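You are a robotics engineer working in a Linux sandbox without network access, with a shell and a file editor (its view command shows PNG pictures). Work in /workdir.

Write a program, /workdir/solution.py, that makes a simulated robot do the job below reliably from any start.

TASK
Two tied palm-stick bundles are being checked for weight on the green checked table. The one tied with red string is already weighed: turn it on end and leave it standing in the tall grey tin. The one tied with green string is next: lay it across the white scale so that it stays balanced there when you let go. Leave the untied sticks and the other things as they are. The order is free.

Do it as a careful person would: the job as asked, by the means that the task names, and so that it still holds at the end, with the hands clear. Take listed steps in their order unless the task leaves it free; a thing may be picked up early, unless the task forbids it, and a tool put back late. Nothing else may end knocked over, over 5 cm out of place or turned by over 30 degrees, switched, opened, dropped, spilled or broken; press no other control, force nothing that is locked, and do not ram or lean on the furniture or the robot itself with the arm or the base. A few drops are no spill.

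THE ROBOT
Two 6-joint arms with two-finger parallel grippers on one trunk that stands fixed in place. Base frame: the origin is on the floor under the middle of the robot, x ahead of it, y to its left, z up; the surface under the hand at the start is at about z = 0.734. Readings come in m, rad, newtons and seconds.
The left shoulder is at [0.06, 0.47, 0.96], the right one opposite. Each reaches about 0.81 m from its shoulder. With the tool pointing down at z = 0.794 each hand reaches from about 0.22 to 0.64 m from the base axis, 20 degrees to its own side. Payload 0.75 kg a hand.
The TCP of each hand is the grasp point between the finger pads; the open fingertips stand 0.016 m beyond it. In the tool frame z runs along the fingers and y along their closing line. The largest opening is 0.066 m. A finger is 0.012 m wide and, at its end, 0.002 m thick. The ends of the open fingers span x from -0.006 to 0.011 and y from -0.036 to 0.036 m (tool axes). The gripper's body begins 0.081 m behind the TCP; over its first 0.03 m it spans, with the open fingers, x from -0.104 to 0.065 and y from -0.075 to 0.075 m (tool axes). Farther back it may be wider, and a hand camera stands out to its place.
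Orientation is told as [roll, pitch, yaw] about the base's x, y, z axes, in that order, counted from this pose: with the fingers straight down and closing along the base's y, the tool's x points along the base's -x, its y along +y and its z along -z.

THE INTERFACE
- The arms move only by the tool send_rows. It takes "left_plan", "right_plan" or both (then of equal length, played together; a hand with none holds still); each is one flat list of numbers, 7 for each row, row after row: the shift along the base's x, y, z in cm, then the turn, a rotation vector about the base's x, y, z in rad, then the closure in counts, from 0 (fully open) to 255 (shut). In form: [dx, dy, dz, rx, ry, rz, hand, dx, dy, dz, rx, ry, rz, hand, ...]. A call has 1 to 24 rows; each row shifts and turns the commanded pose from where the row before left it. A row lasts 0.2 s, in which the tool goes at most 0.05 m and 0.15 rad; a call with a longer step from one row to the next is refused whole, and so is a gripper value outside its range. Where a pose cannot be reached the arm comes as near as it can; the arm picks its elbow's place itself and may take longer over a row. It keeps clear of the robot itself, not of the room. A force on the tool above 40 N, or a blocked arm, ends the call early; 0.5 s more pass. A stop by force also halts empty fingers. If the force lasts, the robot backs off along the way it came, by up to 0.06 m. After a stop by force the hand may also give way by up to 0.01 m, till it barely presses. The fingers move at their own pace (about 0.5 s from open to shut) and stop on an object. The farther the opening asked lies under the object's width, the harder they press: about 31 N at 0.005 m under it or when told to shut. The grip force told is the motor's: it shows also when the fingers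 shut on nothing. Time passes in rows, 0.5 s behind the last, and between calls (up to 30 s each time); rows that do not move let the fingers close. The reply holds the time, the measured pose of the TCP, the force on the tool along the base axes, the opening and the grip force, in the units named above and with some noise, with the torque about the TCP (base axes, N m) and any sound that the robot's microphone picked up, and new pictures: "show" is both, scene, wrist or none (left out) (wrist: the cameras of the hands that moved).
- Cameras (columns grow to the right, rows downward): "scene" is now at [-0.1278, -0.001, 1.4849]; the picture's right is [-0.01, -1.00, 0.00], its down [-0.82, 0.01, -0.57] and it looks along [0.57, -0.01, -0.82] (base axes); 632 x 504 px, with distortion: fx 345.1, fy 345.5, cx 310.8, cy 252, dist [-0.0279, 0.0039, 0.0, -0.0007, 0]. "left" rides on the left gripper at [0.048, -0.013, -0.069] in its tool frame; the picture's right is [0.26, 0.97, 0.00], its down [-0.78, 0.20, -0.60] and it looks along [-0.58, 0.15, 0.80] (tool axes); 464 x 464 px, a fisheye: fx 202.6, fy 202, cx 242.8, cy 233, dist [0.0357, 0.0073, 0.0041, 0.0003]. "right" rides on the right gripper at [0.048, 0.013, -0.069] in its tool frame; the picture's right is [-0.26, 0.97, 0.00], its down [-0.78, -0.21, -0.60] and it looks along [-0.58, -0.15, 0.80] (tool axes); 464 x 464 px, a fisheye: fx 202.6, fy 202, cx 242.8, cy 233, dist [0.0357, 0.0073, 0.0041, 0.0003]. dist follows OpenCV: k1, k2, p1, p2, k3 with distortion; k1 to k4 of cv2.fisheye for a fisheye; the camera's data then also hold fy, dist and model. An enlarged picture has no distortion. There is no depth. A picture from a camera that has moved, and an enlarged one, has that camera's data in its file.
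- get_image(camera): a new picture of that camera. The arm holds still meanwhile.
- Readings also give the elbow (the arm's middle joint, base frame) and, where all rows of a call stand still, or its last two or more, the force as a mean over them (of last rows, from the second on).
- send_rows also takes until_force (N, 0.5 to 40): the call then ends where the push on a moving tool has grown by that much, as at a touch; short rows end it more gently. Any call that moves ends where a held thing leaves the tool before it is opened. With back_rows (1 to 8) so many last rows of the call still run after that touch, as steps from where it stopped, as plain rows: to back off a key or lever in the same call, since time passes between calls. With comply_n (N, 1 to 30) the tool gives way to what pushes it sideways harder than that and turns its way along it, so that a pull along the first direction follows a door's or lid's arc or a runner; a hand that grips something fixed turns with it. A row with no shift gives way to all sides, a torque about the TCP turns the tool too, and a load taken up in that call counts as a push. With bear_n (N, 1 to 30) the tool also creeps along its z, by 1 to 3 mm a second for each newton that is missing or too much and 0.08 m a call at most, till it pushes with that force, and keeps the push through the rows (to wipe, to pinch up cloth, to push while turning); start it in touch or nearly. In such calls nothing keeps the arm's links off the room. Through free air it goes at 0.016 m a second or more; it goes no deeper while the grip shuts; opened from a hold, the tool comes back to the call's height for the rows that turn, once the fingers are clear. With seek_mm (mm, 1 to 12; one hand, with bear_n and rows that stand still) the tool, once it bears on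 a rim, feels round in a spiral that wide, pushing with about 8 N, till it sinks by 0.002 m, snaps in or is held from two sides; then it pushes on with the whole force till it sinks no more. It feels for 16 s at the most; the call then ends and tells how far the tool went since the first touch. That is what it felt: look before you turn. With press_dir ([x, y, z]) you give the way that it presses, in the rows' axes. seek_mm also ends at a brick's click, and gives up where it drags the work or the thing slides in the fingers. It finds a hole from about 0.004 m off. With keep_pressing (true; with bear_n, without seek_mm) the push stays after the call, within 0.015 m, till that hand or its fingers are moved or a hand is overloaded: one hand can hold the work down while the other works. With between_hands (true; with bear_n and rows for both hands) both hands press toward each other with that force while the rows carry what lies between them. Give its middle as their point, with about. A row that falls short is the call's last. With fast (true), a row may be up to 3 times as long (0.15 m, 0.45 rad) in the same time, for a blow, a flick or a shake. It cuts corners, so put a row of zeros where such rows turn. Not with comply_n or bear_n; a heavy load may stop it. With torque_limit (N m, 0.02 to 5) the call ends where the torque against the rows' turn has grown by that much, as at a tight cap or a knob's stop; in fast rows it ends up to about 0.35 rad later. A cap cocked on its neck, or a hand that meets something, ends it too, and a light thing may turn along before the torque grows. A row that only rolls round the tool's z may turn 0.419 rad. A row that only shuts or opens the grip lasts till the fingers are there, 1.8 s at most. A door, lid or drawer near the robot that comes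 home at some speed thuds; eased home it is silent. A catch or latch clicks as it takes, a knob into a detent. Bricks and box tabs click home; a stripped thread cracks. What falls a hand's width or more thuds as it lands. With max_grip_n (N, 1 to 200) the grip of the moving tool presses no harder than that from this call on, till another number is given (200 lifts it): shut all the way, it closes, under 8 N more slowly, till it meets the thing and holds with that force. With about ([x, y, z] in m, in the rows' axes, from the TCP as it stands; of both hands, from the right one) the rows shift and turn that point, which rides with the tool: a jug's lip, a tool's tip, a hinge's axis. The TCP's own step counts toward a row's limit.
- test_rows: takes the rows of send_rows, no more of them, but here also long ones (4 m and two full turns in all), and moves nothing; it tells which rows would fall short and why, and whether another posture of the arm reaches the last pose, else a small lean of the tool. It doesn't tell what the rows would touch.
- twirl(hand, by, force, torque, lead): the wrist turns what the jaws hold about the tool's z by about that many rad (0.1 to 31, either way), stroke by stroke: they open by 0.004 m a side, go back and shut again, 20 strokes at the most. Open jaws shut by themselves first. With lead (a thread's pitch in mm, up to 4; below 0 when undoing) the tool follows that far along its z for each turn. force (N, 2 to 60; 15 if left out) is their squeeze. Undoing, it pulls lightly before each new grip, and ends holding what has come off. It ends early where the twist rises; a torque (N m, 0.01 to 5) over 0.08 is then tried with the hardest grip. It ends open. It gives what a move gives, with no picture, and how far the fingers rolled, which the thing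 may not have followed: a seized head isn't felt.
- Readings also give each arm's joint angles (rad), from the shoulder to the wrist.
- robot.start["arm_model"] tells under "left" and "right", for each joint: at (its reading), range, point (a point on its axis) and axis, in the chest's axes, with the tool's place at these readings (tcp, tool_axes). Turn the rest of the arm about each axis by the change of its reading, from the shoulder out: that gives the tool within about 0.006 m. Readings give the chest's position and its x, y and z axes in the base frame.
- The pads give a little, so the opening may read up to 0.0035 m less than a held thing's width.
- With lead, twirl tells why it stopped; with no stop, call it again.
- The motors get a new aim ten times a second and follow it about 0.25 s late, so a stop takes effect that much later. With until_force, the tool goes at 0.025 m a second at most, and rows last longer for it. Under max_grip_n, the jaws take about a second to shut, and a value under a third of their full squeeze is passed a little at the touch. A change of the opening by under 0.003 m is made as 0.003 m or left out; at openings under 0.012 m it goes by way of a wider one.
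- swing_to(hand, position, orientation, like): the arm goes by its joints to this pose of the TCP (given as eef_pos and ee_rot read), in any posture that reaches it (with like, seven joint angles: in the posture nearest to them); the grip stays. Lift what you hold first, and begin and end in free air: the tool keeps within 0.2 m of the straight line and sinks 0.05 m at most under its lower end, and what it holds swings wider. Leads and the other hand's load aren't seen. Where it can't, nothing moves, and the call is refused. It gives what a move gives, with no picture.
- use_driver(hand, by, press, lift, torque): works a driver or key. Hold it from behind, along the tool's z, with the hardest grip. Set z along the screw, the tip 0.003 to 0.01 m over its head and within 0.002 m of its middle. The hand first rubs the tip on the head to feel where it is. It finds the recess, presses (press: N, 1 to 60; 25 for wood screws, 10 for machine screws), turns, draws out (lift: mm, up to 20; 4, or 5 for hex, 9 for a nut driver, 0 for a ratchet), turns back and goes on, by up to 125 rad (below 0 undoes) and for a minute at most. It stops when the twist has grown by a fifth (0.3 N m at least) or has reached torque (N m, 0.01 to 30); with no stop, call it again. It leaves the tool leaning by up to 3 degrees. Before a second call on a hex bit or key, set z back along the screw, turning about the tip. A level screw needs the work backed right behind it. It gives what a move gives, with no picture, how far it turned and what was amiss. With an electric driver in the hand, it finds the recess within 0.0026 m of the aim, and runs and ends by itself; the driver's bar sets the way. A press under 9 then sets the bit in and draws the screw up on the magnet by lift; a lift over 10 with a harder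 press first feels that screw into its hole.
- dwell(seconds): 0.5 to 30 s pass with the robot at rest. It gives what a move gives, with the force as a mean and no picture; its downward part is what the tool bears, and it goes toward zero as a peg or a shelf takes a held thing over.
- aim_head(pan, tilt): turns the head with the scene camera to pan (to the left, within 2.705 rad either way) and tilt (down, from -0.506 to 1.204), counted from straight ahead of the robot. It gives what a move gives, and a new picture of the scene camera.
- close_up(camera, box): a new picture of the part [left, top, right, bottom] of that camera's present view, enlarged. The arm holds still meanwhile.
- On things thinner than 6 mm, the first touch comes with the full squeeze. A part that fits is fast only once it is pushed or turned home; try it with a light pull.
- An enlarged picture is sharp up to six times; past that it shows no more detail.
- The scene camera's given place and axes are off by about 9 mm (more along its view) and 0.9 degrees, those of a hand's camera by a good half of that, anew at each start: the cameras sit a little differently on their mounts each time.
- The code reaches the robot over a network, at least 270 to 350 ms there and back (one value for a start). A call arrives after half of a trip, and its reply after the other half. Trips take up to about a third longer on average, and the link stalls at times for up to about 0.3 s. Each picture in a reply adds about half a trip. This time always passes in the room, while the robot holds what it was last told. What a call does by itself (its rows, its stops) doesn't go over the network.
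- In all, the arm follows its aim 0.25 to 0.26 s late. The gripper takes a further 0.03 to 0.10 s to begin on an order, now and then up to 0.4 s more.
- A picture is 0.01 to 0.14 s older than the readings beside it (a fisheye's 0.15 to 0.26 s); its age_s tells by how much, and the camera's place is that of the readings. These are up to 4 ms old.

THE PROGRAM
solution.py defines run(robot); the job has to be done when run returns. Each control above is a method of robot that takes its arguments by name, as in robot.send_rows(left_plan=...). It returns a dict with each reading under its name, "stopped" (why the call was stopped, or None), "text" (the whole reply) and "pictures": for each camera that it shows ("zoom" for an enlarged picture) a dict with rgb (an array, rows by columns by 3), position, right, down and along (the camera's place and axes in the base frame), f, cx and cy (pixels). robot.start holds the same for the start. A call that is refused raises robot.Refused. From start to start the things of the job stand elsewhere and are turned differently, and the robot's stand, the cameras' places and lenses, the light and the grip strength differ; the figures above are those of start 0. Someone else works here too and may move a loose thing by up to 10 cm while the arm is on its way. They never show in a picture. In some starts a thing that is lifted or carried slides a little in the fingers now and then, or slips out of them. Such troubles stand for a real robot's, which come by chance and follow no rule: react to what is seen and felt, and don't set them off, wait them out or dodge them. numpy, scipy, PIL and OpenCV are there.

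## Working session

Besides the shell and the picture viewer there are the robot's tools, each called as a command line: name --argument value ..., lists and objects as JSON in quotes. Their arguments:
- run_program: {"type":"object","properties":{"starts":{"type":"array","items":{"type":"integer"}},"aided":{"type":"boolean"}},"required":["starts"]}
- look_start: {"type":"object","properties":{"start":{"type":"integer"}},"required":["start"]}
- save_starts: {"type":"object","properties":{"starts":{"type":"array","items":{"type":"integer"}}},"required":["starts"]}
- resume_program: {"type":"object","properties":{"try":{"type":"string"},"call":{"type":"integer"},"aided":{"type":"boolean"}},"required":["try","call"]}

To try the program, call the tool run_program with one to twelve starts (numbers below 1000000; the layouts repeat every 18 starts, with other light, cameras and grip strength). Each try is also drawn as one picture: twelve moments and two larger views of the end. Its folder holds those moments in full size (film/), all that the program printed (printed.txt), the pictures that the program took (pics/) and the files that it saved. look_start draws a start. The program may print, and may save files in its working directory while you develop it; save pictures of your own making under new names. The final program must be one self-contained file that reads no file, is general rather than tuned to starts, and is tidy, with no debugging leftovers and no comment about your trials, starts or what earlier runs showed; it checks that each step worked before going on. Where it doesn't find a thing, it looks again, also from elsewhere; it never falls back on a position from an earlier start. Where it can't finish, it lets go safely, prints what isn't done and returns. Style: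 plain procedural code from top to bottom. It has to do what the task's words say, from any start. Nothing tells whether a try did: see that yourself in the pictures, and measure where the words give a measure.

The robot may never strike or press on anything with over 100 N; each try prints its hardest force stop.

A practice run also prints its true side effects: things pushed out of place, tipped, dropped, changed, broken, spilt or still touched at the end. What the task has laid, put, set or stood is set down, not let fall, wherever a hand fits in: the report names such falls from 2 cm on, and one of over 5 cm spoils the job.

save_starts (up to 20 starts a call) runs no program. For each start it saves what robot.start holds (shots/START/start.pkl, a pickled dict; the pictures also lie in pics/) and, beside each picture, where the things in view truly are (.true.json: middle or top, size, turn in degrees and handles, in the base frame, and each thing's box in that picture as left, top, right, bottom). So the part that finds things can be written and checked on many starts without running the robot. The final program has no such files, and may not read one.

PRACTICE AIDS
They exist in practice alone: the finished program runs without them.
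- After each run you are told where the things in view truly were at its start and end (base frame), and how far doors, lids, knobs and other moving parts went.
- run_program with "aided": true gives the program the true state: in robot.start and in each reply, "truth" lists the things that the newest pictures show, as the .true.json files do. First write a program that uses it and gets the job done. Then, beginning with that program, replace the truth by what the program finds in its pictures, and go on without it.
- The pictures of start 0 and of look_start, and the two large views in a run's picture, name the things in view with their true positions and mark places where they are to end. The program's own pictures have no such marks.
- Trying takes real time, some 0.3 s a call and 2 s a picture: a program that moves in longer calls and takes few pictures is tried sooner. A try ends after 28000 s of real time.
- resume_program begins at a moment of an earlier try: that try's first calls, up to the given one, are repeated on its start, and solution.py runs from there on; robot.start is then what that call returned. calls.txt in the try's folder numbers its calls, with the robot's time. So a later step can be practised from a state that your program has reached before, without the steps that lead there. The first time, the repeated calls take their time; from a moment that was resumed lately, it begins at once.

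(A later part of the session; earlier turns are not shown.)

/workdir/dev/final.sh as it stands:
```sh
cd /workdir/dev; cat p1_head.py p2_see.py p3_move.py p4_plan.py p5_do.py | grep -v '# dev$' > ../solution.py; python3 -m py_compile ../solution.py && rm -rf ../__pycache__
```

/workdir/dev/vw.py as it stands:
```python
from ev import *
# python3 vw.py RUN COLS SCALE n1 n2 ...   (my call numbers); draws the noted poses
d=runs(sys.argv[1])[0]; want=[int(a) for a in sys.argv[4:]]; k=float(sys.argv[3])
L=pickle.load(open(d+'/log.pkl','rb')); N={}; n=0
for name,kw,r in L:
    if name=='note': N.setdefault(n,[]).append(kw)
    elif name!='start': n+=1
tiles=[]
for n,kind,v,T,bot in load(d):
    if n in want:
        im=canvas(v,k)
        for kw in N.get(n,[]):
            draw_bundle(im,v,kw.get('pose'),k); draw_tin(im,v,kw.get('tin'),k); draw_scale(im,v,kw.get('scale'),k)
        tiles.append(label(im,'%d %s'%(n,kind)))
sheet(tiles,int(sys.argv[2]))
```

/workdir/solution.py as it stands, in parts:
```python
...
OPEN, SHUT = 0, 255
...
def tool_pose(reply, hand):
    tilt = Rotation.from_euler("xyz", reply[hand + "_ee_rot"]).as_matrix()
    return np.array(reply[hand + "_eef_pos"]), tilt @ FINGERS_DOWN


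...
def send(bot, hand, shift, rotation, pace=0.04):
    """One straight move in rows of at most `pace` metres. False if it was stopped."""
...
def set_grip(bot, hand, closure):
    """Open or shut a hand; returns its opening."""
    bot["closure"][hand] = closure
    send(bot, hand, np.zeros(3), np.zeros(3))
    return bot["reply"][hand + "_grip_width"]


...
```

run_program --starts '[20002,21012,22030,23003,24012,25003,26013,27007,28018,29010,30003,31010]'

```text
start 20002: the program ran to its end; ended at 200 s after 119 calls; force stops 0; side effects: none; picture: runs/020_start20002/film.png
truly, at the start (base frame, m): red-tied stick bundle middle [0.574, 0.05, 0.775], turned -90.0 degrees; tall stick tin middle [0.664, -0.153, 0.835], turned -66.0 degrees; tied stick bundle middle [0.526, 0.275, 0.759], turned -81.0 degrees; bundle scale pan top [0.538, 0.05, 0.758], turned -90.0 degrees; raffia tail middle [0.322, 0.199, 0.749]; raffia tail middle [0.328, 0.268, 0.743]; bundle scale tare button middle [0.434, -0.005, 0.759], slid to -0.0 (shut 0.0, open 0.002); raffia tail middle [0.418, 0.213, 0.748]
truly, at the end (base frame, m): red-tied stick bundle middle [0.627, -0.157, 0.986], turned -105.0 degrees; tall stick tin middle [0.664, -0.153, 0.835], turned -66.0 degrees; tied stick bundle middle [0.526, 0.068, 0.775], turned -95.0 degrees; bundle scale pan top [0.538, 0.051, 0.758], turned -90.0 degrees; palm stick middle [0.477, 0.458, 0.752], turned -81.0 degrees; palm stick middle [0.481, 0.466, 0.754], turned -80.0 degrees; palm stick middle [0.473, 0.445, 0.747], turned -81.0 degrees; palm stick middle [0.479, 0.494, 0.753], turned -77.0 degrees; palm stick middle [0.476, 0.463, 0.751], turned -82.0 degrees; palm stick middle [0.483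, 0.478, 0.754], turned -77.0 degrees; palm stick middle [0.482, 0.456, 0.745], turned -82.0 degrees; palm stick middle [0.474, 0.477, 0.747], turned -78.0 degrees; palm stick middle [0.48, 0.464, 0.745], turned -80.0 degrees; palm stick middle [0.478, 0.499, 0.75], turned -95.0 degrees; palm stick middle [0.497, 0.458, 0.75], turned -83.0 degrees; palm stick middle [0.488, 0.474, 0.751], turned -81.0 degrees
truly, parts that move: bundle scale tare button slides from 0 (shut) to 2 (open) mm: -0 at the start, -0 to -0 on the way, -0 at the end

start 21012: the program ran to its end; ended at 226 s after 131 calls; force stops 0; side effects: none; picture: runs/020_start21012/film.png
truly, at the start (base frame, m): red-tied stick bundle middle [0.574, -0.05, 0.775], turned -90.0 degrees; tall stick tin middle [0.722, -0.24, 0.835], turned -6.0 degrees; tied stick bundle middle [0.571, 0.138, 0.759], turned -88.0 degrees; bundle scale pan top [0.538, -0.05, 0.758], turned -90.0 degrees; raffia tail middle [0.359, 0.089, 0.749]; raffia tail middle [0.375, 0.157, 0.743]; bundle scale tare button middle [0.434, -0.105, 0.759], slid to -0.0 (shut 0.0, open 0.002); raffia tail middle [0.456, 0.091, 0.748]
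truly, at the end (base frame, m): red-tied stick bundle middle [0.674, -0.246, 0.978], turned -83.0 degrees; tall stick tin middle [0.722, -0.24, 0.835], turned -6.0 degrees; tied stick bundle middle [0.523, -0.037, 0.775], turned -92.0 degrees; bundle scale pan top [0.538, -0.05, 0.758], turned -90.0 degrees; palm stick middle [0.479, 0.394, 0.753], turned -77.0 degrees; palm stick middle [0.477, 0.358, 0.752], turned -81.0 degrees; palm stick middle [0.481, 0.366, 0.754], turned -80.0 degrees; palm stick middle [0.478, 0.399, 0.75], turned -95.0 degrees; palm stick middle [0.483, 0.378, 0.754], turned -77.0 degrees; palm stick middle [0.468, 0.412, 0.745], turned -76.0 degrees; palm stick middle [0.474, 0.377, 0.747], turned -78.0 degrees; palm stick middle [0.471, 0.415, 0.749], turned -72.0 degrees; palm stick middle [0.476, 0.363, 0.751], turned -82.0 degrees; palm stick middle [0.488, 0.374, 0.751], turned -81.0 degrees; palm stick middle [0.473, 0.345, 0.747], turned -81.0 degrees; palm stick middle [0.48, 0.364, 0.745], turned -80.0 degrees
truly, parts that move: bundle scale tare button slides from 0 (shut) to 2 (open) mm: -0 at the start, -0 to -0 on the way, -0 at the end

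start 22030: the program ran to its end; ended at 216 s after 133 calls; force stops 0; side effects: none; picture: runs/020_start22030/film.png
truly, at the start (base frame, m): red-tied stick bundle middle [0.574, -0.05, 0.775], turned -90.0 degrees; tall stick tin middle [0.679, -0.257, 0.835], turned 67.0 degrees; tied stick bundle middle [0.526, 0.175, 0.759], turned -81.0 degrees; bundle scale pan top [0.538, -0.05, 0.758], turned -90.0 degrees; raffia tail middle [0.322, 0.099, 0.749]; raffia tail middle [0.328, 0.168, 0.743]; raffia tail middle [0.418, 0.113, 0.748]; bundle scale tare button middle [0.434, -0.105, 0.759], slid to -0.0 (shut 0.0, open 0.002)
truly, at the end (base frame, m): red-tied stick bundle middle [0.634, -0.244, 0.978], turned -106.0 degrees; tall stick tin middle [0.679, -0.257, 0.835], turned 67.0 degrees; tied stick bundle middle [0.513, -0.033, 0.775], turned -92.0 degrees; bundle scale pan top [0.538, -0.05, 0.758], turned -90.0 degrees; palm stick middle [0.479, 0.394, 0.753], turned -77.0 degrees; palm stick middle [0.477, 0.358, 0.752], turned -81.0 degrees; palm stick middle [0.481, 0.366, 0.754], turned -80.0 degrees; palm stick middle [0.478, 0.399, 0.75], turned -95.0 degrees; palm stick middle [0.483, 0.378, 0.754], turned -77.0 degrees; palm stick middle [0.468, 0.412, 0.745], turned -76.0 degrees; palm stick middle [0.471, 0.415, 0.749], turned -72.0 degrees; palm stick middle [0.474, 0.377, 0.747], turned -78.0 degrees; palm stick middle [0.476, 0.363, 0.751], turned -82.0 degrees; palm stick middle [0.488, 0.374, 0.751], turned -81.0 degrees; palm stick middle [0.473, 0.345, 0.747], turned -81.0 degrees; palm stick middle [0.48, 0.364, 0.745], turned -80.0 degrees
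truly, parts that move: bundle scale tare button slides from 0 (shut) to 2 (open) mm: -0 at the start, -0 to -0 on the way, -0 at the end

start 23003: the program ran to its end; ended at 185 s after 104 calls; force stops 0; side effects: none; picture: runs/020_start23003/film.png
truly, at the start (base frame, m): red-tied stick bundle middle [0.574, -0.05, 0.775], turned -90.0 degrees; tall stick tin middle [0.533, -0.232, 0.835], turned 85.0 degrees; tied stick bundle middle [0.526, 0.175, 0.759], turned -81.0 degrees; bundle scale pan top [0.538, -0.05, 0.758], turned -90.0 degrees; raffia tail middle [0.322, 0.099, 0.749]; raffia tail middle [0.328, 0.168, 0.743]; raffia tail middle [0.418, 0.113, 0.748]; bundle scale tare button middle [0.434, -0.105, 0.759], slid to -0.0 (shut 0.0, open 0.002)
truly, at the end (base frame, m): red-tied stick bundle middle [0.486, -0.224, 0.978], turned -98.0 degrees; tall stick tin middle [0.533, -0.232, 0.835], turned 85.0 degrees; tied stick bundle middle [0.521, -0.033, 0.775], turned -91.0 degrees; bundle scale pan top [0.538, -0.05, 0.758], turned -90.0 degrees; palm stick middle [0.479, 0.394, 0.753], turned -77.0 degrees; palm stick middle [0.477, 0.358, 0.752], turned -81.0 degrees; palm stick middle [0.481, 0.366, 0.754], turned -80.0 degrees; palm stick middle [0.479, 0.399, 0.75], turned -95.0 degrees; palm stick middle [0.483, 0.378, 0.754], turned -77.0 degrees; palm stick middle [0.474, 0.377, 0.747], turned -78.0 degrees; palm stick middle [0.468, 0.412, 0.745], turned -76.0 degrees; palm stick middle [0.476, 0.363, 0.751], turned -82.0 degrees; palm stick middle [0.471, 0.415, 0.749], turned -72.0 degrees; palm stick middle [0.474, 0.345, 0.747], turned -81.0 degrees; palm stick middle [0.488, 0.374, 0.751],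 turned -81.0 degrees; palm stick middle [0.48, 0.364, 0.745], turned -80.0 degrees
truly, parts that move: bundle scale tare button slides from 0 (shut) to 2 (open) mm: -0 at the start, -0 to -0 on the way, -0 at the end

start 24012: the program ran to its end; ended at 225 s after 133 calls; force stops 0; side effects: none; picture: runs/020_start24012/film.png
truly, at the start (base frame, m): red-tied stick bundle middle [0.574, -0.05, 0.775], turned -90.0 degrees; tall stick tin middle [0.464, -0.268, 0.836], turned -98.0 degrees; tied stick bundle middle [0.526, 0.175, 0.759], turned -81.0 degrees; bundle scale pan top [0.538, -0.05, 0.758], turned -90.0 degrees; raffia tail middle [0.322, 0.099, 0.749]; raffia tail middle [0.328, 0.168, 0.743]; raffia tail middle [0.418, 0.113, 0.748]; bundle scale tare button middle [0.434, -0.105, 0.759], slid to -0.0 (shut 0.0, open 0.002)
truly, at the end (base frame, m): red-tied stick bundle middle [0.415, -0.259, 0.978], turned -97.0 degrees; tall stick tin middle [0.464, -0.268, 0.836], turned -98.0 degrees; tied stick bundle middle [0.521, -0.03, 0.775], turned -85.0 degrees; bundle scale pan top [0.538, -0.05, 0.758], turned -90.0 degrees; palm stick middle [0.479, 0.394, 0.753], turned -77.0 degrees; palm stick middle [0.477, 0.358, 0.752], turned -81.0 degrees; palm stick middle [0.481, 0.366, 0.754], turned -80.0 degrees; palm stick middle [0.479, 0.399, 0.75], turned -95.0 degrees; palm stick middle [0.483, 0.378, 0.754], turned -77.0 degrees; palm stick middle [0.474, 0.377, 0.747], turned -78.0 degrees; palm stick middle [0.476, 0.363, 0.751], turned -82.0 degrees; palm stick middle [0.468, 0.412, 0.745], turned -76.0 degrees; palm stick middle [0.471, 0.415, 0.749], turned -72.0 degrees; palm stick middle [0.474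, 0.345, 0.747], turned -81.0 degrees; palm stick middle [0.488, 0.374, 0.751], turned -81.0 degrees; palm stick middle [0.48, 0.364, 0.745], turned -80.0 degrees
truly, parts that move: bundle scale tare button slides from 0 (shut) to 2 (open) mm: -0 at the start, -0 to -0 on the way, -0 at the end

start 25003: the program ran to its end; ended at 176 s after 105 calls; force stops 0; side effects: none; picture: runs/020_start25003/film.png
truly, at the start (base frame, m): red-tied stick bundle middle [0.574, -0.1, 0.775], turned -90.0 degrees; tall stick tin middle [0.568, -0.29, 0.835], turned -133.0 degrees; tied stick bundle middle [0.526, 0.125, 0.759], turned -81.0 degrees; bundle scale pan top [0.538, -0.1, 0.758], turned -90.0 degrees; raffia tail middle [0.322, 0.049, 0.749]; raffia tail middle [0.328, 0.118, 0.743]; bundle scale tare button middle [0.434, -0.155, 0.759], slid to -0.0 (shut 0.0, open 0.002); raffia tail middle [0.418, 0.063, 0.748]; bundle scale middle [0.52, -0.1, 0.749], turned -90.0 degrees
truly, at the end (base frame, m): red-tied stick bundle middle [0.521, -0.29, 0.979], turned -92.0 degrees; tall stick tin middle [0.568, -0.29, 0.835], turned -133.0 degrees; tied stick bundle middle [0.516, -0.068, 0.775], turned -95.0 degrees; bundle scale pan top [0.538, -0.099, 0.758], turned -90.0 degrees; palm stick middle [0.479, 0.344, 0.753], turned -77.0 degrees; palm stick middle [0.478, 0.349, 0.75], turned -95.0 degrees; palm stick middle [0.468, 0.362, 0.745], turned -76.0 degrees; palm stick middle [0.471, 0.365, 0.749], turned -72.0 degrees; palm stick middle [0.477, 0.308, 0.752], turned -81.0 degrees; palm stick middle [0.481, 0.316, 0.754], turned -80.0 degrees; palm stick middle [0.483, 0.328, 0.754], turned -77.0 degrees; palm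 stick middle [0.474, 0.327, 0.747], turned -78.0 degrees; palm stick middle [0.484, 0.35, 0.748], turned -75.0 degrees; palm stick middle [0.476, 0.313, 0.751], turned -82.0 degrees; palm stick middle [0.488, 0.324, 0.751], turned -81.0 degrees; palm stick middle [0.487, 0.378, 0.746], turned -72.0 degrees
truly, parts that move: bundle scale tare button slides from 0 (shut) to 2 (open) mm: -0 at the start, -0 to -0 on the way, -0 at the end

start 26013: the program ran to its end; ended at 206 s after 121 calls; force stops 0; side effects: none; picture: runs/020_start26013/film.png
truly, at the start (base frame, m): red-tied stick bundle middle [0.574, -0.1, 0.775], turned -90.0 degrees; tall stick tin middle [0.508, -0.32, 0.836], turned -90.0 degrees; tied stick bundle middle [0.526, 0.125, 0.759], turned -81.0 degrees; bundle scale pan top [0.538, -0.1, 0.758], turned -90.0 degrees; raffia tail middle [0.322, 0.049, 0.749]; bundle scale tare button middle [0.434, -0.155, 0.759], slid to -0.0 (shut 0.0, open 0.002); raffia tail middle [0.328, 0.118, 0.743]; raffia tail middle [0.418, 0.063, 0.748]; bundle scale middle [0.52, -0.1, 0.749], turned -90.0 degrees
truly, at the end (base frame, m): red-tied stick bundle middle [0.462, -0.328, 0.98], turned -87.0 degrees; tall stick tin middle [0.508, -0.32, 0.836], turned -90.0 degrees; tied stick bundle middle [0.511, -0.068, 0.775], turned -91.0 degrees; bundle scale pan top [0.538, -0.099, 0.758], turned -90.0 degrees; palm stick middle [0.479, 0.344, 0.753], turned -77.0 degrees; palm stick middle [0.478, 0.349, 0.75], turned -95.0 degrees; palm stick middle [0.468, 0.362, 0.745], turned -76.0 degrees; palm stick middle [0.471, 0.365, 0.749], turned -72.0 degrees; palm stick middle [0.477, 0.308, 0.752], turned -81.0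 degrees; palm stick middle [0.481, 0.316, 0.754], turned -80.0 degrees; palm stick middle [0.483, 0.328, 0.754], turned -77.0 degrees; palm stick middle [0.474, 0.327, 0.747], turned -78.0 degrees; palm stick middle [0.484, 0.35, 0.748], turned -75.0 degrees; palm stick middle [0.476, 0.313, 0.751], turned -82.0 degrees; palm stick middle [0.488, 0.324, 0.751], turned -81.0 degrees; palm stick middle [0.487, 0.378, 0.746], turned -72.0 degrees
truly, parts that move: bundle scale tare button slides from 0 (shut) to 2 (open) mm: -0 at the start, -0 to -0 on the way, -0 at the end

start 27007: the program ran to its end; ended at 188 s after 107 calls; force stops 0; side effects: none; picture: runs/020_start27007/film.png
truly, at the start (base frame, m): red-tied stick bundle middle [0.574, -0.05, 0.775], turned -90.0 degrees; tall stick tin middle [0.467, -0.257, 0.835], turned -72.0 degrees; tied stick bundle middle [0.526, 0.175, 0.759], turned -81.0 degrees; bundle scale pan top [0.538, -0.05, 0.758], turned -90.0 degrees; raffia tail middle [0.322, 0.099, 0.749]; bundle scale tare button middle [0.434, -0.105, 0.759], slid to -0.0 (shut 0.0, open 0.002); raffia tail middle [0.328, 0.168, 0.743]; raffia tail middle [0.418, 0.113, 0.748]; bundle scale middle [0.52, -0.05, 0.749], turned -90.0 degrees
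truly, at the end (base frame, m): red-tied stick bundle middle [0.421, -0.263, 0.979], turned -87.0 degrees; tall stick tin middle [0.467, -0.257, 0.835], turned -72.0 degrees; tied stick bundle middle [0.525, -0.037, 0.775], turned -98.0 degrees; bundle scale pan top [0.538, -0.05, 0.758], turned -90.0 degrees; palm stick middle [0.479, 0.394, 0.753], turned -77.0 degrees; palm stick middle [0.477, 0.358, 0.752], turned -81.0 degrees; palm stick middle [0.481, 0.366, 0.754], turned -80.0 degrees; palm stick middle [0.479, 0.399, 0.75], turned -95.0 degrees; palm stick middle [0.483, 0.378, 0.754], turned -77.0 degrees; palm stick middle [0.468, 0.412, 0.745], turned -76.0 degrees; palm stick middle [0.474, 0.377, 0.747], turned -78.0 degrees; palm stick middle [0.471, 0.415, 0.749], turned -72.0 degrees; palm stick middle [0.476, 0.363, 0.751], turned -82.0 degrees; palm stick middle [0.488, 0.374, 0.751], turned -81.0 degrees; palm stick middle [0.474, 0.345, 0.747], turned -81.0 degrees; palm stick middle [0.48, 0.364, 0.745], turned -80.0 degrees
truly, parts that move: bundle scale tare button slides from 0 (shut) to 2 (open) mm: -0 at the start, -0 to -0 on the way, -0 at the end

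start 28018: the program ran to its end; ended at 197 s after 117 calls; force stops 0; side effects: none; picture: runs/020_start28018/film.png
truly, at the start (base frame, m): red-tied stick bundle middle [0.574, -0.1, 0.775], turned -90.0 degrees; tall stick tin middle [0.545, -0.264, 0.835], turned -5.0 degrees; tied stick bundle middle [0.526, 0.125, 0.759], turned -81.0 degrees; bundle scale pan top [0.538, -0.1, 0.758], turned -90.0 degrees; raffia tail middle [0.322, 0.049, 0.749]; raffia tail middle [0.328, 0.118, 0.743]; raffia tail middle [0.418, 0.063, 0.748]; bundle scale tare button middle [0.434, -0.155, 0.759], slid to -0.0 (shut 0.0, open 0.002); bundle scale middle [0.52, -0.1, 0.749], turned -90.0 degrees
truly, at the end (base frame, m): red-tied stick bundle middle [0.499, -0.25, 0.978], turned -107.0 degrees; tall stick tin middle [0.545, -0.264, 0.835], turned -5.0 degrees; tied stick bundle middle [0.504, -0.064, 0.775], turned -95.0 degrees; bundle scale pan top [0.538, -0.1, 0.758], turned -90.0 degrees; palm stick middle [0.479, 0.344, 0.753], turned -77.0 degrees; palm stick middle [0.478, 0.349, 0.75], turned -95.0 degrees; palm stick middle [0.468, 0.362, 0.745], turned -76.0 degrees; palm stick middle [0.471, 0.365, 0.749], turned -72.0 degrees; palm stick middle [0.481, 0.316, 0.754], turned -80.0 degrees; palm stick middle [0.477, 0.308, 0.752], turned -81.0 degrees; palm stick middle [0.483, 0.328, 0.754], turned -77.0 degrees; palm stick middle [0.474, 0.327, 0.747], turned -78.0 degrees; palm stick middle [0.484, 0.35, 0.748], turned -75.0 degrees; palm stick middle [0.476, 0.313, 0.751], turned -82.0 degrees; palm stick middle [0.487, 0.378, 0.746], turned -72.0 degrees; palm stick middle [0.474, 0.388, 0.742], turned -69.0 degrees
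truly, parts that move: bundle scale tare button slides from 0 (shut) to 2 (open) mm: -0 at the start, -0 to -0 on the way, -0 at the end

start 29010: the program ran to its end; ended at 208 s after 127 calls; force stops 0; side effects: stick tin tipped; stick tin was pushed out of place; bundle is still touched; picture: runs/020_start29010/film.png
truly, at the start (base frame, m): red-tied stick bundle middle [0.574, -0.05, 0.775], turned -90.0 degrees; tall stick tin middle [0.479, -0.217, 0.835], turned -29.0 degrees; tied stick bundle middle [0.526, 0.175, 0.759], turned -81.0 degrees; bundle scale pan top [0.538, -0.05, 0.758], turned -90.0 degrees; raffia tail middle [0.322, 0.099, 0.749]; raffia tail middle [0.328, 0.168, 0.743]; raffia tail middle [0.418, 0.113, 0.748]; bundle scale tare button middle [0.434, -0.105, 0.759], slid to -0.0 (shut 0.0, open 0.002)
truly, at the end (base frame, m): red-tied stick bundle middle [0.228, -0.277, 0.834], turned 108.0 degrees; tall stick tin middle [0.367, -0.236, 0.789], turned -74.0 degrees; tied stick bundle middle [0.518, -0.041, 0.775], turned -89.0 degrees; bundle scale pan top [0.538, -0.05, 0.758], turned -90.0 degrees; palm stick middle [0.479, 0.394, 0.753], turned -77.0 degrees; palm stick middle [0.477, 0.358, 0.752], turned -81.0 degrees; palm stick middle [0.481, 0.366, 0.754], turned -80.0 degrees; palm stick middle [0.479, 0.399, 0.75], turned -95.0 degrees; palm stick middle [0.483, 0.378, 0.754], turned -77.0 degrees; palm stick middle [0.468, 0.412, 0.745], turned -76.0 degrees; palm stick middle [0.474, 0.377, 0.747], turned -78.0 degrees; palm stick middle [0.471, 0.415, 0.749], turned -72.0 degrees; palm stick middle [0.476, 0.363, 0.751], turned -82.0 degrees; palm stick middle [0.488, 0.374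, 0.751], turned -81.0 degrees; palm stick middle [0.474, 0.345, 0.747], turned -81.0 degrees; palm stick middle [0.48, 0.364, 0.745], turned -80.0 degrees
truly, parts that move: bundle scale tare button slides from 0 (shut) to 2 (open) mm: -0 at the start, -0 to -0 on the way, -0 at the end
Not done: the red-tied bundle is not seen standing in the tin.

start 30003: the program ran to its end; ended at 198 s after 118 calls; force stops 0; side effects: none; picture: runs/020_start30003/film.png
truly, at the start (base frame, m): red-tied stick bundle middle [0.574, -0.1, 0.775], turned -90.0 degrees; tall stick tin middle [0.59, -0.316, 0.836], turned 66.0 degrees; tied stick bundle middle [0.501, 0.083, 0.759], turned -91.0 degrees; bundle scale pan top [0.538, -0.1, 0.758], turned -90.0 degrees; raffia tail middle [0.305, 0.109, 0.743]; raffia tail middle [0.294, 0.054, 0.738]; raffia tail middle [0.384, 0.04, 0.748]; bundle scale tare button middle [0.434, -0.155, 0.759], slid to -0.0 (shut 0.0, open 0.002); bundle scale middle [0.52, -0.1, 0.749], turned -90.0 degrees
truly, at the end (base frame, m): red-tied stick bundle middle [0.548, -0.322, 0.985], turned -96.0 degrees; tall stick tin middle [0.589, -0.315, 0.836], turned 66.0 degrees; tied stick bundle middle [0.515, -0.074, 0.775], turned -89.0 degrees; bundle scale pan top [0.538, -0.099, 0.758], turned -90.0 degrees; palm stick middle [0.479, 0.344, 0.753], turned -77.0 degrees; palm stick middle [0.478, 0.349, 0.75], turned -95.0 degrees; palm stick middle [0.468, 0.362, 0.745], turned -76.0 degrees; palm stick middle [0.471, 0.365, 0.749], turned -72.0 degrees; palm stick middle [0.481, 0.316, 0.754], turned -80.0 degrees; palm stick middle [0.477, 0.308, 0.752], turned -81.0 degrees; palm stick middle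 [0.483, 0.328, 0.754], turned -77.0 degrees; palm stick middle [0.474, 0.327, 0.747], turned -78.0 degrees; palm stick middle [0.484, 0.35, 0.748], turned -75.0 degrees; palm stick middle [0.476, 0.313, 0.751], turned -82.0 degrees; palm stick middle [0.487, 0.378, 0.746], turned -72.0 degrees; palm stick middle [0.474, 0.388, 0.742], turned -69.0 degrees
truly, parts that move: bundle scale tare button slides from 0 (shut) to 2 (open) mm: -0 at the start, -0 to -0 on the way, -0 at the end

start 31010: the program ran to its end; ended at 207 s after 121 calls; force stops 0; side effects: none; picture: runs/020_start31010/film.png
truly, at the start (base frame, m): red-tied stick bundle middle [0.574, -0.05, 0.775], turned -90.0 degrees; tall stick tin middle [0.516, -0.222, 0.835], turned -58.0 degrees; tied stick bundle middle [0.526, 0.175, 0.759], turned -81.0 degrees; bundle scale pan top [0.538, -0.05, 0.758], turned -90.0 degrees; raffia tail middle [0.322, 0.099, 0.749]; raffia tail middle [0.328, 0.168, 0.743]; bundle scale tare button middle [0.434, -0.105, 0.759], slid to -0.0 (shut 0.0, open 0.002); raffia tail middle [0.418, 0.113, 0.748]; bundle scale middle [0.52, -0.05, 0.749], turned -90.0 degrees
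truly, at the end (base frame, m): red-tied stick bundle middle [0.469, -0.217, 0.978], turned -95.0 degrees; tall stick tin middle [0.516, -0.222, 0.835], turned -58.0 degrees; tied stick bundle middle [0.526, -0.038, 0.775], turned -93.0 degrees; bundle scale pan top [0.538, -0.05, 0.758], turned -90.0 degrees; palm stick middle [0.479, 0.394, 0.753], turned -77.0 degrees; palm stick middle [0.477, 0.358, 0.752], turned -81.0 degrees; palm stick middle [0.481, 0.366, 0.754], turned -80.0 degrees; palm stick middle [0.479, 0.399, 0.75], turned -95.0 degrees; palm stick middle [0.483, 0.378, 0.754], turned -77.0 degrees; palm stick middle [0.474, 0.377, 0.747], turned -78.0 degrees; palm stick middle [0.468, 0.412, 0.745], turned -76.0 degrees; palm stick middle [0.476, 0.363, 0.751], turned -82.0 degrees; palm stick middle [0.471, 0.415, 0.749], turned -72.0 degrees; palm stick middle [0.474, 0.345, 0.747], turned -81.0 degrees; palm stick middle [0.488, 0.374, 0.751], turned -81.0 degrees; palm stick middle [0.48, 0.364, 0.745], turned -80.0 degrees
truly, parts that move: bundle scale tare button slides from 0 (shut) to 2 (open) mm: -0 at the start, -0 to -0 on the way, -0 at the end
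```

```bash
cd /workdir/dev; awk '/stand/{f=1} f' ../runs/020_start29010/trace.txt | sed -n 1,62p | cut -c1-190
```

```text
#36 stand [0.2526 0.0725 0.0334]
   #37 right t 68.2 to [ 0.24  -0.071  1.1  ] err [ 0 -8 -2] [-0.3 -0.6 -0.7] F [ -7 -17 -11] w 0.0655 q [ 1.17  0.22  1.16 -0.06  1.7  -2.  ]
   #38 right t 70.0 to [ 0.406 -0.071  0.986] err [-6  1 -2] [-0.5  0.8  0.2] F [-14 -17  -5] w 0.0655 q [ 0.88  0.57  0.98 -0.03  1.52 -2.29]
#39 sight (array([ 0.491, -0.079,  0.774]), np.float64(0.3))
#39 drift [ 0.001 -0.009  0.   ] 0.567
   #40 right t 72.0 to [ 0.447 -0.08   0.886] err [1 3 6] [ 0.5 -0.3  0.1] F [2 3 5] w 0.0655 q [ 0.8   0.71  1.05 -0.03  1.3  -2.34]
#41 sight (array([ 0.493, -0.072,  0.774]), np.float64(0.6))
#41 drift [ 0.003 -0.002  0.   ] 0.573
   #42 right t 73.9 to [ 0.475 -0.073  0.821] err [-2 -3 -7] [-0.5  0.7  0. ] F [-19 -16   3] w 0.0655 q [ 0.77  0.89  0.97 -0.03  1.21 -2.37]
#43 sight (array([ 0.493, -0.068,  0.774]), np.float64(-0.1))
#43 drift [0.003 0.002 0.   ] 0.576
   #45 right t 77.1 to [ 0.494 -0.065  0.788] err [-2  2  1]  F [-24 -22   3] w 0.0655 q [ 0.76  1.04  0.78 -0.03  1.25 -2.38]
   #46 right t 80.3 to [ 0.494 -0.065  0.776] err [-1  3  0]  F [-12 -10   8] w 0.0658 q [ 0.76  1.06  0.78 -0.03  1.23 -2.38]
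   #47 right t 83.5 to [ 0.494 -0.065  0.776] err [-1  3  0]  F [-1  0  8] w 0.0658 q [ 0.76  1.06  0.78 -0.03  1.23 -2.38]
#48 gripped 0.0524 [0.2525 0.0027 0.0008]
   #49 right t 87.5 to [ 0.474 -0.063  0.896] err [ -3  -4 -36]  F [ -1  -1 -10] w 0.0524 q [ 0.78  0.92  0.77 -0.03  1.44 -2.36]
#50 held 0.62 s 0.256 pitch 2.8 yaw -0.2
   #51 right t 89.7 to [ 0.414 -0.064  0.976] err [6 5 4]  F [  0   0 -10] w 0.0524 q [ 0.86  0.73  0.73 -0.03  1.67 -2.29]
   #52 right t 93.1 to [ 0.392 -0.155  1.251] err [ 3 15 15] [-2.9 -0.4  3.1] F [ 7 19  4] w 0.0524 q [ 1.2   0.13  1.5  -1.75  1.42 -1.5 ]
   #53 right t 94.1 to [ 0.392 -0.155  1.251] err [ 0 -1  3] [-0.2 -1.  -0.1] F [ 7 18  3] w 0.0524 q [ 1.2   0.12  1.56 -1.75  1.49 -1.42]
#54 held 0.7 s 0.260 pitch 2.8 yaw -0.4
#54 tin [ 0.5029 -0.2123  0.9283] 0.98
   #55 right t 96.3 to [ 0.46  -0.212  1.248] err [ 1 -3 -4] [ 0.4  0.6 -0.4] F [ 9 16  2] w 0.0524 q [ 0.97  0.06  1.65 -1.76  1.27 -1.35]
   #56 right t 97.6 to [ 0.46  -0.212  1.218] err [-1 -5  9] [ 1.1 -0.1  0. ] F [6 7 3] w 0.0524 q [ 0.97  0.05  1.71 -1.79  1.28 -1.26]
   #57 right t 98.6 to [ 0.46  -0.212  1.218] err [-2 -6  8] [ 1.1 -0.8 -0.2] F [3 1 6] w 0.0524 q [ 0.97  0.05  1.72 -1.8   1.29 -1.25]
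   #58 right t 99.9 to [ 0.46  -0.212  1.218] err [-1 -1  0] [ 0.  -0.3  0. ] F [ 1 -3  3] w 0.0524 q [ 0.98  0.07  1.73 -1.8   1.29 -1.25]
#59 held 0.83 s 0.257 pitch 3.4 yaw -0.3
#59 tin [ 0.5014 -0.2107  0.932 ] 0.99
   #60 right t 102.1 to [ 0.474 -0.211  1.146] err [-1  1 -1] [-0.5  0.3  0.4] F [2 2 5] w 0.0524 q [ 0.95  0.18  1.84 -1.88  1.32 -1.03]
#61 tin [ 0.4985 -0.2109  0.9365] 0.99
#61 up [0. 0.]
   #62 right t 104.2 to [ 0.471 -0.211  1.071] err [ 1 -2  0] [ 0.1  0.1 -0.3] F [2 2 5] w 0.0524 q [ 0.95  0.31  1.94 -1.92  1.41 -0.8 ]
#63 tin [ 0.4939 -0.2102  0.9416] 0.99
#63 up [-3.5  0.6]
   #64 right t 106.2 to [ 0.44  -0.209  1.033] err [0 2 2] [ 0.1  0.1 -0.2] F [3 3 4] w 0.0524 q [ 1.01  0.45  2.02 -2.    1.66 -0.57]
#65 tin [ 0.4877 -0.205   0.9464] 0.95
#65 up [-4.3  2.3]
   #66 right t 108.0 to [ 0.435 -0.201  1.02 ] err [ 0 -3 -1] [-0.2 -0.2  0.1] F [1 1 5] w 0.0524 q [ 1.02  0.5   2.02 -2.    1.7  -0.56]
   #67 right t 111.2 to [ 0.44  -0.201  0.996] err [-5 -1 11]  F [-6 -9  9] w 0.0524 q [ 1.02  0.55  2.01 -2.01  1.72 -0.53]
   #68 right t 114.5 to [ 0.44  -0.201  0.996] err [-4 -1 11]  F [-3 -6  6] w 0.0524 q [ 1.02  0.55  2.01 -2.01  1.72 -0.53]
#69 tin [ 0.4858 -0.2039  0.9451] 0.8
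#69 up final
   #71 right t 118.5 to [ 0.337 -0.175  1.004] err [ 4  1 -7]  F [ 5  9 -5] w 0.0661 q [ 1.29  0.55  2.07 -1.78  1.87 -0.53]
   #72 right t 120.1 to [ 0.24  -0.174  1.1  ] err [-1  2 -5] [-1.5 -0.5  0. ] F [ 2 -1 -9] w 0.0661 q [ 1.57  0.26  2.11 -1.68  2.01 -0.85]
   #73 right t 123.2 to [ 0.24 -0.33  1.1 ] err [-2 -3  7] [-1.4  1.4 -2.8] F [ 0  2 -8] w 0.0661 q [ 0.98 -0.6   2.01 -0.36  1.53 -2.15]
#75 survey head s(array([ 0.52 , -0.062,  0.758]), 0) tNone rNone g(array([0.296, 0.109, 0.757]), 10) sFalse [1.42 0.35 0.  ]
#77 survey head s(array([ 0.52 , -0.062,  0.758]), 0) tNone rNone g(array([0.296, 0.109, 0.757]), 10) sFalse [0.   0.33 0.  ]
#79 survey head s(array([ 0.52 , -0.062,  0.758]), 0) tNone rNone g(array([0.296, 0.109, 0.757]), 10) sFalse [0.   0.33 0.  ]
   #80 right t 133.2 to [ 0.26 -0.15  1.1 ] err [-3 -6  2] [0.5 0.1 0.6] F [ -1 -12  -5] w 0.0661 q [ 1.46 -0.14  1.87 -0.98  1.38 -1.5 ]
#81 survey right s(array([ 0.52 , -0.062,  0.758]), 0) tNone rNone g(array([0.296, 0.109, 0.757]), 10) sFalse [0.   0.49 0.  ]
   #82 right t 135.3 to [ 0.24  -0.156  1.1  ] err [2 5 3] [ 0.7 -0.6  0.3] F [1 0 4] w 0.0661 q [ 1.52 -0.13  1.87 -0.98  1.41 -1.46]
   #83 right t 137.2 to [ 0.24 -0.33  1.1 ] err [1 4 0] [-1.  -0.2  0.3] F [6 9 6] w 0.0661 q [ 1.   -0.61  2.04 -0.38  1.47 -2.16]
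   #84 left t 139.2 to [0.26 0.15 1.1 ] err [-2  5 -4] [0.5 0.5 0.1] F [ 0 11 -6] w 0.0661 q [ 1.46 -0.12  1.87 -0.97  1.38 -1.5 ]
#85 survey left s(array([ 0.52 , -0.062,  0.758]), 0) tNone rNone g(array([0.296, 0.109, 0.757]), 10) sFalse [0.   0.42 0.  ]
#85 balance [ 0.0083  0.2172 -0.001 ]
#85 lay green left [ 0.248   0.4384 -0.0779] [-0.0049  0.0055 -0.001 ] -0.5264665516537752
   #86 left t 142.3 to [0.455 0.158 0.97 ] err [-2 -2  1] [ 0.6 -0.6  0.1] F [-10  11  -4] w 0.0661 q [ 0.81  0.32  1.51 -0.39  1.04 -1.98]
#87 sight (array([0.533, 0.145, 0.757]), np.float64(8.6))
#87 drift [-0.007 -0.009  0.   ] 0.505
   #88 left t 144.4 to [0.488 0.149 0.87 ] err [-2 -1 -1] [-0.1  0.6  0.3] F [-10   8   2] w 0.0661 q [ 0.75  0.53  1.52 -0.41  0.8  -1.98]
#89 sight (array([0.525, 0.146, 0.758]), np.float64(8.4))
#89 drift [-0.014 -0.007  0.   ] 0.498
```

View /workdir/runs/020_start29010/film.png

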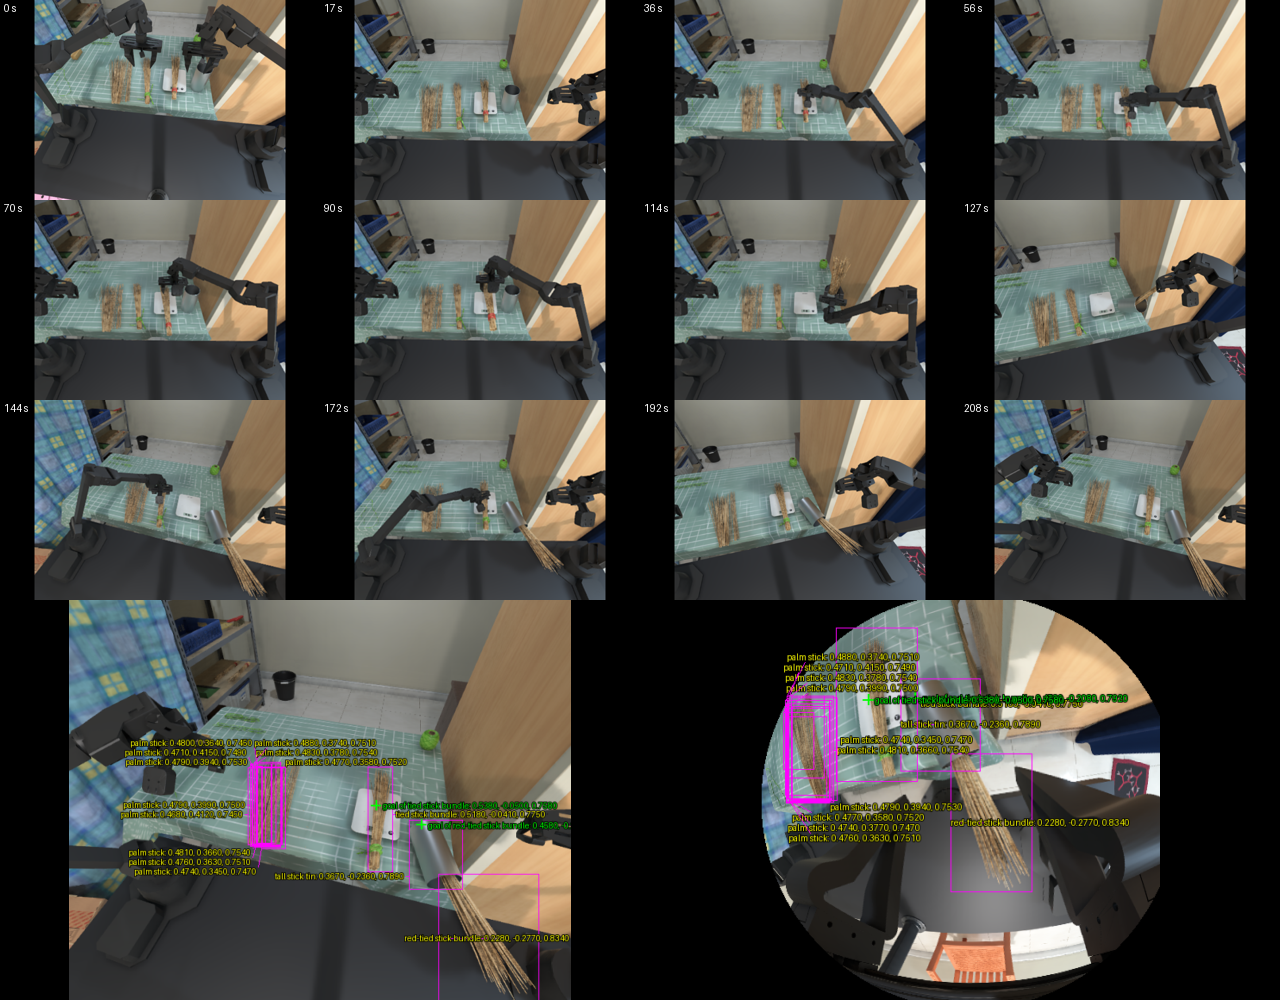

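```bash
cd /workdir/dev; python3 vw.py 020_start29010 3 1.0 54 59 61 63 65 69; cat t14.py; for d in ../runs/020_*; do echo $d $(grep " up \[" $d/trace.txt | tail -1) "|" $(grep "#[0-9]* tin " $d/trace.txt | sed 's/.*tin \[//; s/\].*//' | awk '{printf "%s,%s,%s  ", $1,$2,$3}'); done | cut -c9-220
```

```text
from ev import *
# planned against true lean and rim offset at each look inside the tin
for d in runs(*sys.argv[1].split(',')):
    L=pickle.load(open(d+'/log.pkl','rb')); T={}; out=''; T0=None
    for name,kw,r in L:
        if name=='note':
            if kw['tag']=='held': last=r[1]
            if kw['tag']=='tin' and r[0] is not None: seen=r[0]
            if kw['tag']=='up':
                b=T['red-tied stick bundle']; t=T['tall stick tin']; c=np.array(b['centre']); lean=b['tilt']-90; az=(b['yaw']+90)*DEG
                u=np.array([np.cos(az),np.sin(az),0]); rim=c+(c[2]-0.93)*np.tan(lean*DEG)*u-t['centre']
                p=np.array(reply['right_eef_pos'])
                out+='\n   depth %.3f lean %2d rim x %5.1f (y at centre %5.1f) tin tilt %d | up %s hand-tin %s true c-tin %s tin %s'%(0.93-b['foot_top_z'][0],lean,rim[0]*1e3,(c[1]-t['centre'][1])*1e3,t['tilt'],r[0],((p-seen)*1e3).round(),((c-t['centre']-[0,0,.095])*1e3).round(),(t['centre'][:2],t['yaw']))
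        else:
            if 'right_eef_pos' in r: reply=r
            for t in r.get('truth',[]): T[t['name']]=t
    b=T['red-tied stick bundle']; print(d[-12:],last,'END tilt',b['tilt'],(np.array(b['centre'])-T['tall stick tin']['centre']).round(3),out)
020_start20002 #79 up [ 3.2 -7.1] | 0.6571,-0.1365,0.9161 0.6632,-0.137,0.9251 0.6601,-0.1501,0.9241 0.6676,-0.1598,0.9199 0.6665,-0.1645,0.9231 0.6734,-0.1655,0.923
020_start21012 #78 up [-0. 5.4] | 0.7186,-0.2626,0.9364 0.7067,-0.2589,0.9265 0.704,-0.2506,0.9227 0.7047,-0.2382,0.9187 0.704,-0.2387,0.9244 0.7071,-0.2304,0.9199
020_start22030 #75 up [-2.2 1.2] | 0.6884,-0.2476,0.93 0.688,-0.2487,0.931 0.6871,-0.25,0.932 0.685,-0.2496,0.934 0.6817,-0.2472,0.9367 0.7041,-0.2381,0.9203
020_start23003 #63 up [-0.5 -0.2] | 0.5316,-0.2187,0.9311 0.5297,-0.2207,0.9296 0.5276,-0.2216,0.9295 0.5276,-0.222,0.9296 0.5265,-0.2222,0.9289 0.5263,-0.2225,0.9286
020_start24012 #90 up [-0.7 -1.2] | 0.4621,-0.2486,0.9294 0.4578,-0.2497,0.9288 0.4552,-0.2519,0.9291 0.4539,-0.2534,0.928 0.4537,-0.2547,0.9259 #95,tin,None
020_start25003 #63 up [ 0.7 -0.1] | 0.561,-0.3001,0.9245 0.559,-0.2972,0.9279 0.5592,-0.2956,0.9276 0.5608,-0.295,0.9277 0.5607,-0.2959,0.9274 0.5634,-0.2959,0.9257
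020_start26013 #77 up [ 2.7 -4.2] | 0.4847,-0.3224,0.9195 0.477,-0.3189,0.9218 0.4769,-0.3223,0.9184 0.48,-0.3269,0.9169 0.4831,-0.3318,0.9129 0.4897,-0.3355,0.9118
020_start27007 #63 up [ 0.5 -2.3] | 0.4635,-0.257,0.9216 0.4657,-0.258,0.9285 0.4671,-0.2622,0.9296 0.4679,-0.2656,0.9299 0.4683,-0.2676,0.93 #69,tin,None
020_start28018 #75 up [-1.3 7.4] | 0.5528,-0.2987,0.9409 0.554,-0.2913,0.9303 0.5541,-0.2824,0.9316 0.5529,-0.2698,0.9344 0.5506,-0.2634,0.9367 0.5466,-0.26,0.9417
020_start29010 #65 up [-4.3 2.3] | 0.5029,-0.2123,0.9283 0.5014,-0.2107,0.932 0.4985,-0.2109,0.9365 0.4939,-0.2102,0.9416 0.4877,-0.205,0.9464 0.4858,-0.2039,0.9451
020_start30003 #75 up [ 0.3 -0.1] | 0.5835,-0.349,0.9181 0.5928,-0.3457,0.9267 0.5967,-0.3445,0.9307 0.5974,-0.3433,0.9325 0.5973,-0.3448,0.9345 0.5963,-0.3386,0.9316
020_start31010 #78 up [-0.5 0.7] | 0.5136,-0.2223,0.9299 0.5126,-0.2221,0.9301 0.5126,-0.2216,0.9302 0.5115,-0.2206,0.9302 0.5112,-0.2198,0.9296 0.5115,-0.2195,0.9289
```

View /tmp/a.png

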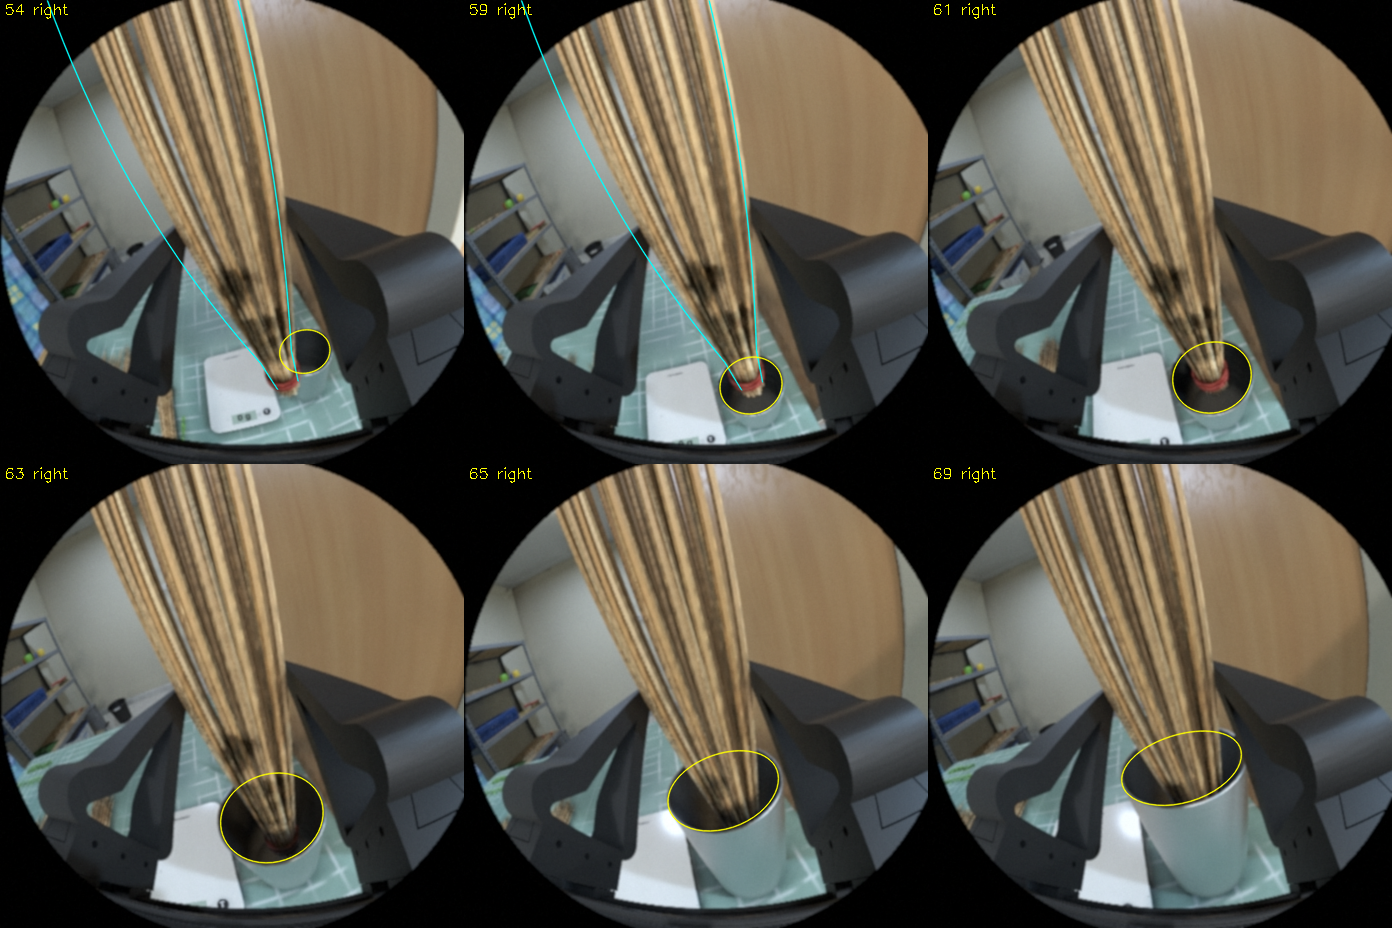

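```bash
cd /workdir/dev; cat res.py; sed -n 64,76p ../runs/020_start29010/calls.txt | cut -c1-200; cp ../solution.py sol_020.py
cat > exp1.py <<'E'

def show(robot, tag, cam="right"):
    r = robot.get_image(camera=cam); T = {t['name']: t for t in r.get('truth', [])}
    out = [tag, 't %.1f' % r['clock'], r.get('right_eef_pos'), r.get('right_grip_width')]
    for k in ("red-tied stick bundle", "tall stick tin"):
        if k in T: out += ['|', T[k]['centre'], T[k]['yaw'], T[k]['tilt'], T[k]['foot_top_z']]
    print(*out)
def run(robot):
    bot = {"robot": robot, "reply": robot.start, "closure": {"right": SHUT}}
    show(robot, 'before')
    set_grip(bot, "right", OPEN)
    show(robot, 'open'); show(robot, 'open2')
    here, axes = tool_pose(bot["reply"], "right")
    for i in range(6):
        send(bot, "right", -0.018 * axes[:, 2] * [1, 1, 0], np.zeros(3), 0.015)
        show(robot, 'back%d' % i)
E
sh final.sh; cat exp1.py >> ../solution.py
```

```text
_set_up = set_up
def set_up(robot):
    r = robot.send_rows(left_plan=[0.] * 7, right_plan=[0.] * 7, show='wrist')
    robot.start = r
    return _set_up(robot)
64 106.2 s send_rows
65 106.6 s get_image
66 108.0 s send_rows
67 111.2 s send_rows
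68 114.5 s send_rows
69 114.8 s get_image
70 116.2 s send_rows
71 118.5 s send_rows
72 120.1 s send_rows
73 123.2 s send_rows
74 124.6 s aim_head
75 125.1 s close_up
76 127.3 s aim_head
```

resume_program --try "020_start29010" --call 68 --aided true

```text
start 29010: the program crashed; ended at 115 s after 1 calls; force stops 0; side effects: bundle is still touched; picture: runs/021_start29010/film.png
truly, at the start (base frame, m): red-tied stick bundle middle [0.574, -0.05, 0.775], turned -90.0 degrees; tall stick tin middle [0.479, -0.217, 0.835], turned -29.0 degrees; tied stick bundle middle [0.526, 0.175, 0.759], turned -81.0 degrees; bundle scale pan top [0.538, -0.05, 0.758], turned -90.0 degrees; raffia tail middle [0.322, 0.099, 0.749]; raffia tail middle [0.328, 0.168, 0.743]; raffia tail middle [0.418, 0.113, 0.748]; bundle scale tare button middle [0.434, -0.105, 0.759], slid to -0.0 (shut 0.0, open 0.002)
truly, at the end (base frame, m): red-tied stick bundle middle [0.437, -0.21, 0.983], turned -111.0 degrees; tall stick tin middle [0.479, -0.217, 0.835], turned -29.0 degrees; tied stick bundle middle [0.526, 0.175, 0.759], turned -81.0 degrees; bundle scale pan top [0.538, -0.05, 0.758], turned -90.0 degrees; bundle scale tare button middle [0.434, -0.105, 0.759], slid to -0.0 (shut 0.0, open 0.002); bundle scale middle [0.52, -0.05, 0.749], turned -90.0 degrees; palm stick middle [0.479, 0.394, 0.753], turned -77.0 degrees; palm stick middle [0.477, 0.358, 0.752], turned -81.0 degrees; palm stick middle [0.479, 0.399, 0.75], turned -94.0 degrees; palm stick middle [0.481, 0.366, 0.754], turned -80.0 degrees; palm stick middle [0.483, 0.378, 0.754], turned -77.0 degrees; palm stick middle [0.468, 0.412, 0.745], turned -76.0 degrees; palm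 stick middle [0.471, 0.415, 0.749], turned -72.0 degrees; palm stick middle [0.474, 0.377, 0.747], turned -78.0 degrees; palm stick middle [0.476, 0.363, 0.751], turned -82.0 degrees; raffia tail middle [0.418, 0.113, 0.748]
truly, parts that move: bundle scale tare button slides from 0 (shut) to 2 (open) mm: -0 at the start, -0 to -0 on the way, -0 at the end
Traceback (most recent call last):
  File "solution.py", line 883, in run
    show(robot, 'before')
    ~~~~^^^^^^^^^^^^^^^^^
  File "solution.py", line 877, in show
    out = [tag, 't %.1f' % r['clock'], r.get('right_eef_pos'), r.get('right_grip_width')]
                           ~^^^^^^^^^
KeyError: 'clock'
```

```bash
cd /workdir/dev; sed -i "s/out = \[tag, 't %.1f' % r\['clock'\], r.get('right_eef_pos'), r.get('right_grip_width')\]/out = [tag]/" exp1.py; sed -i "s/show(robot, 'back%d' % i)/show(robot, 'back%d %s %s' % (i, bot['reply']['right_eef_pos'], bot['reply']['right_grip_width']))/" exp1.py; sh final.sh; cat exp1.py >> ../solution.py
```

```text
(no output)
```

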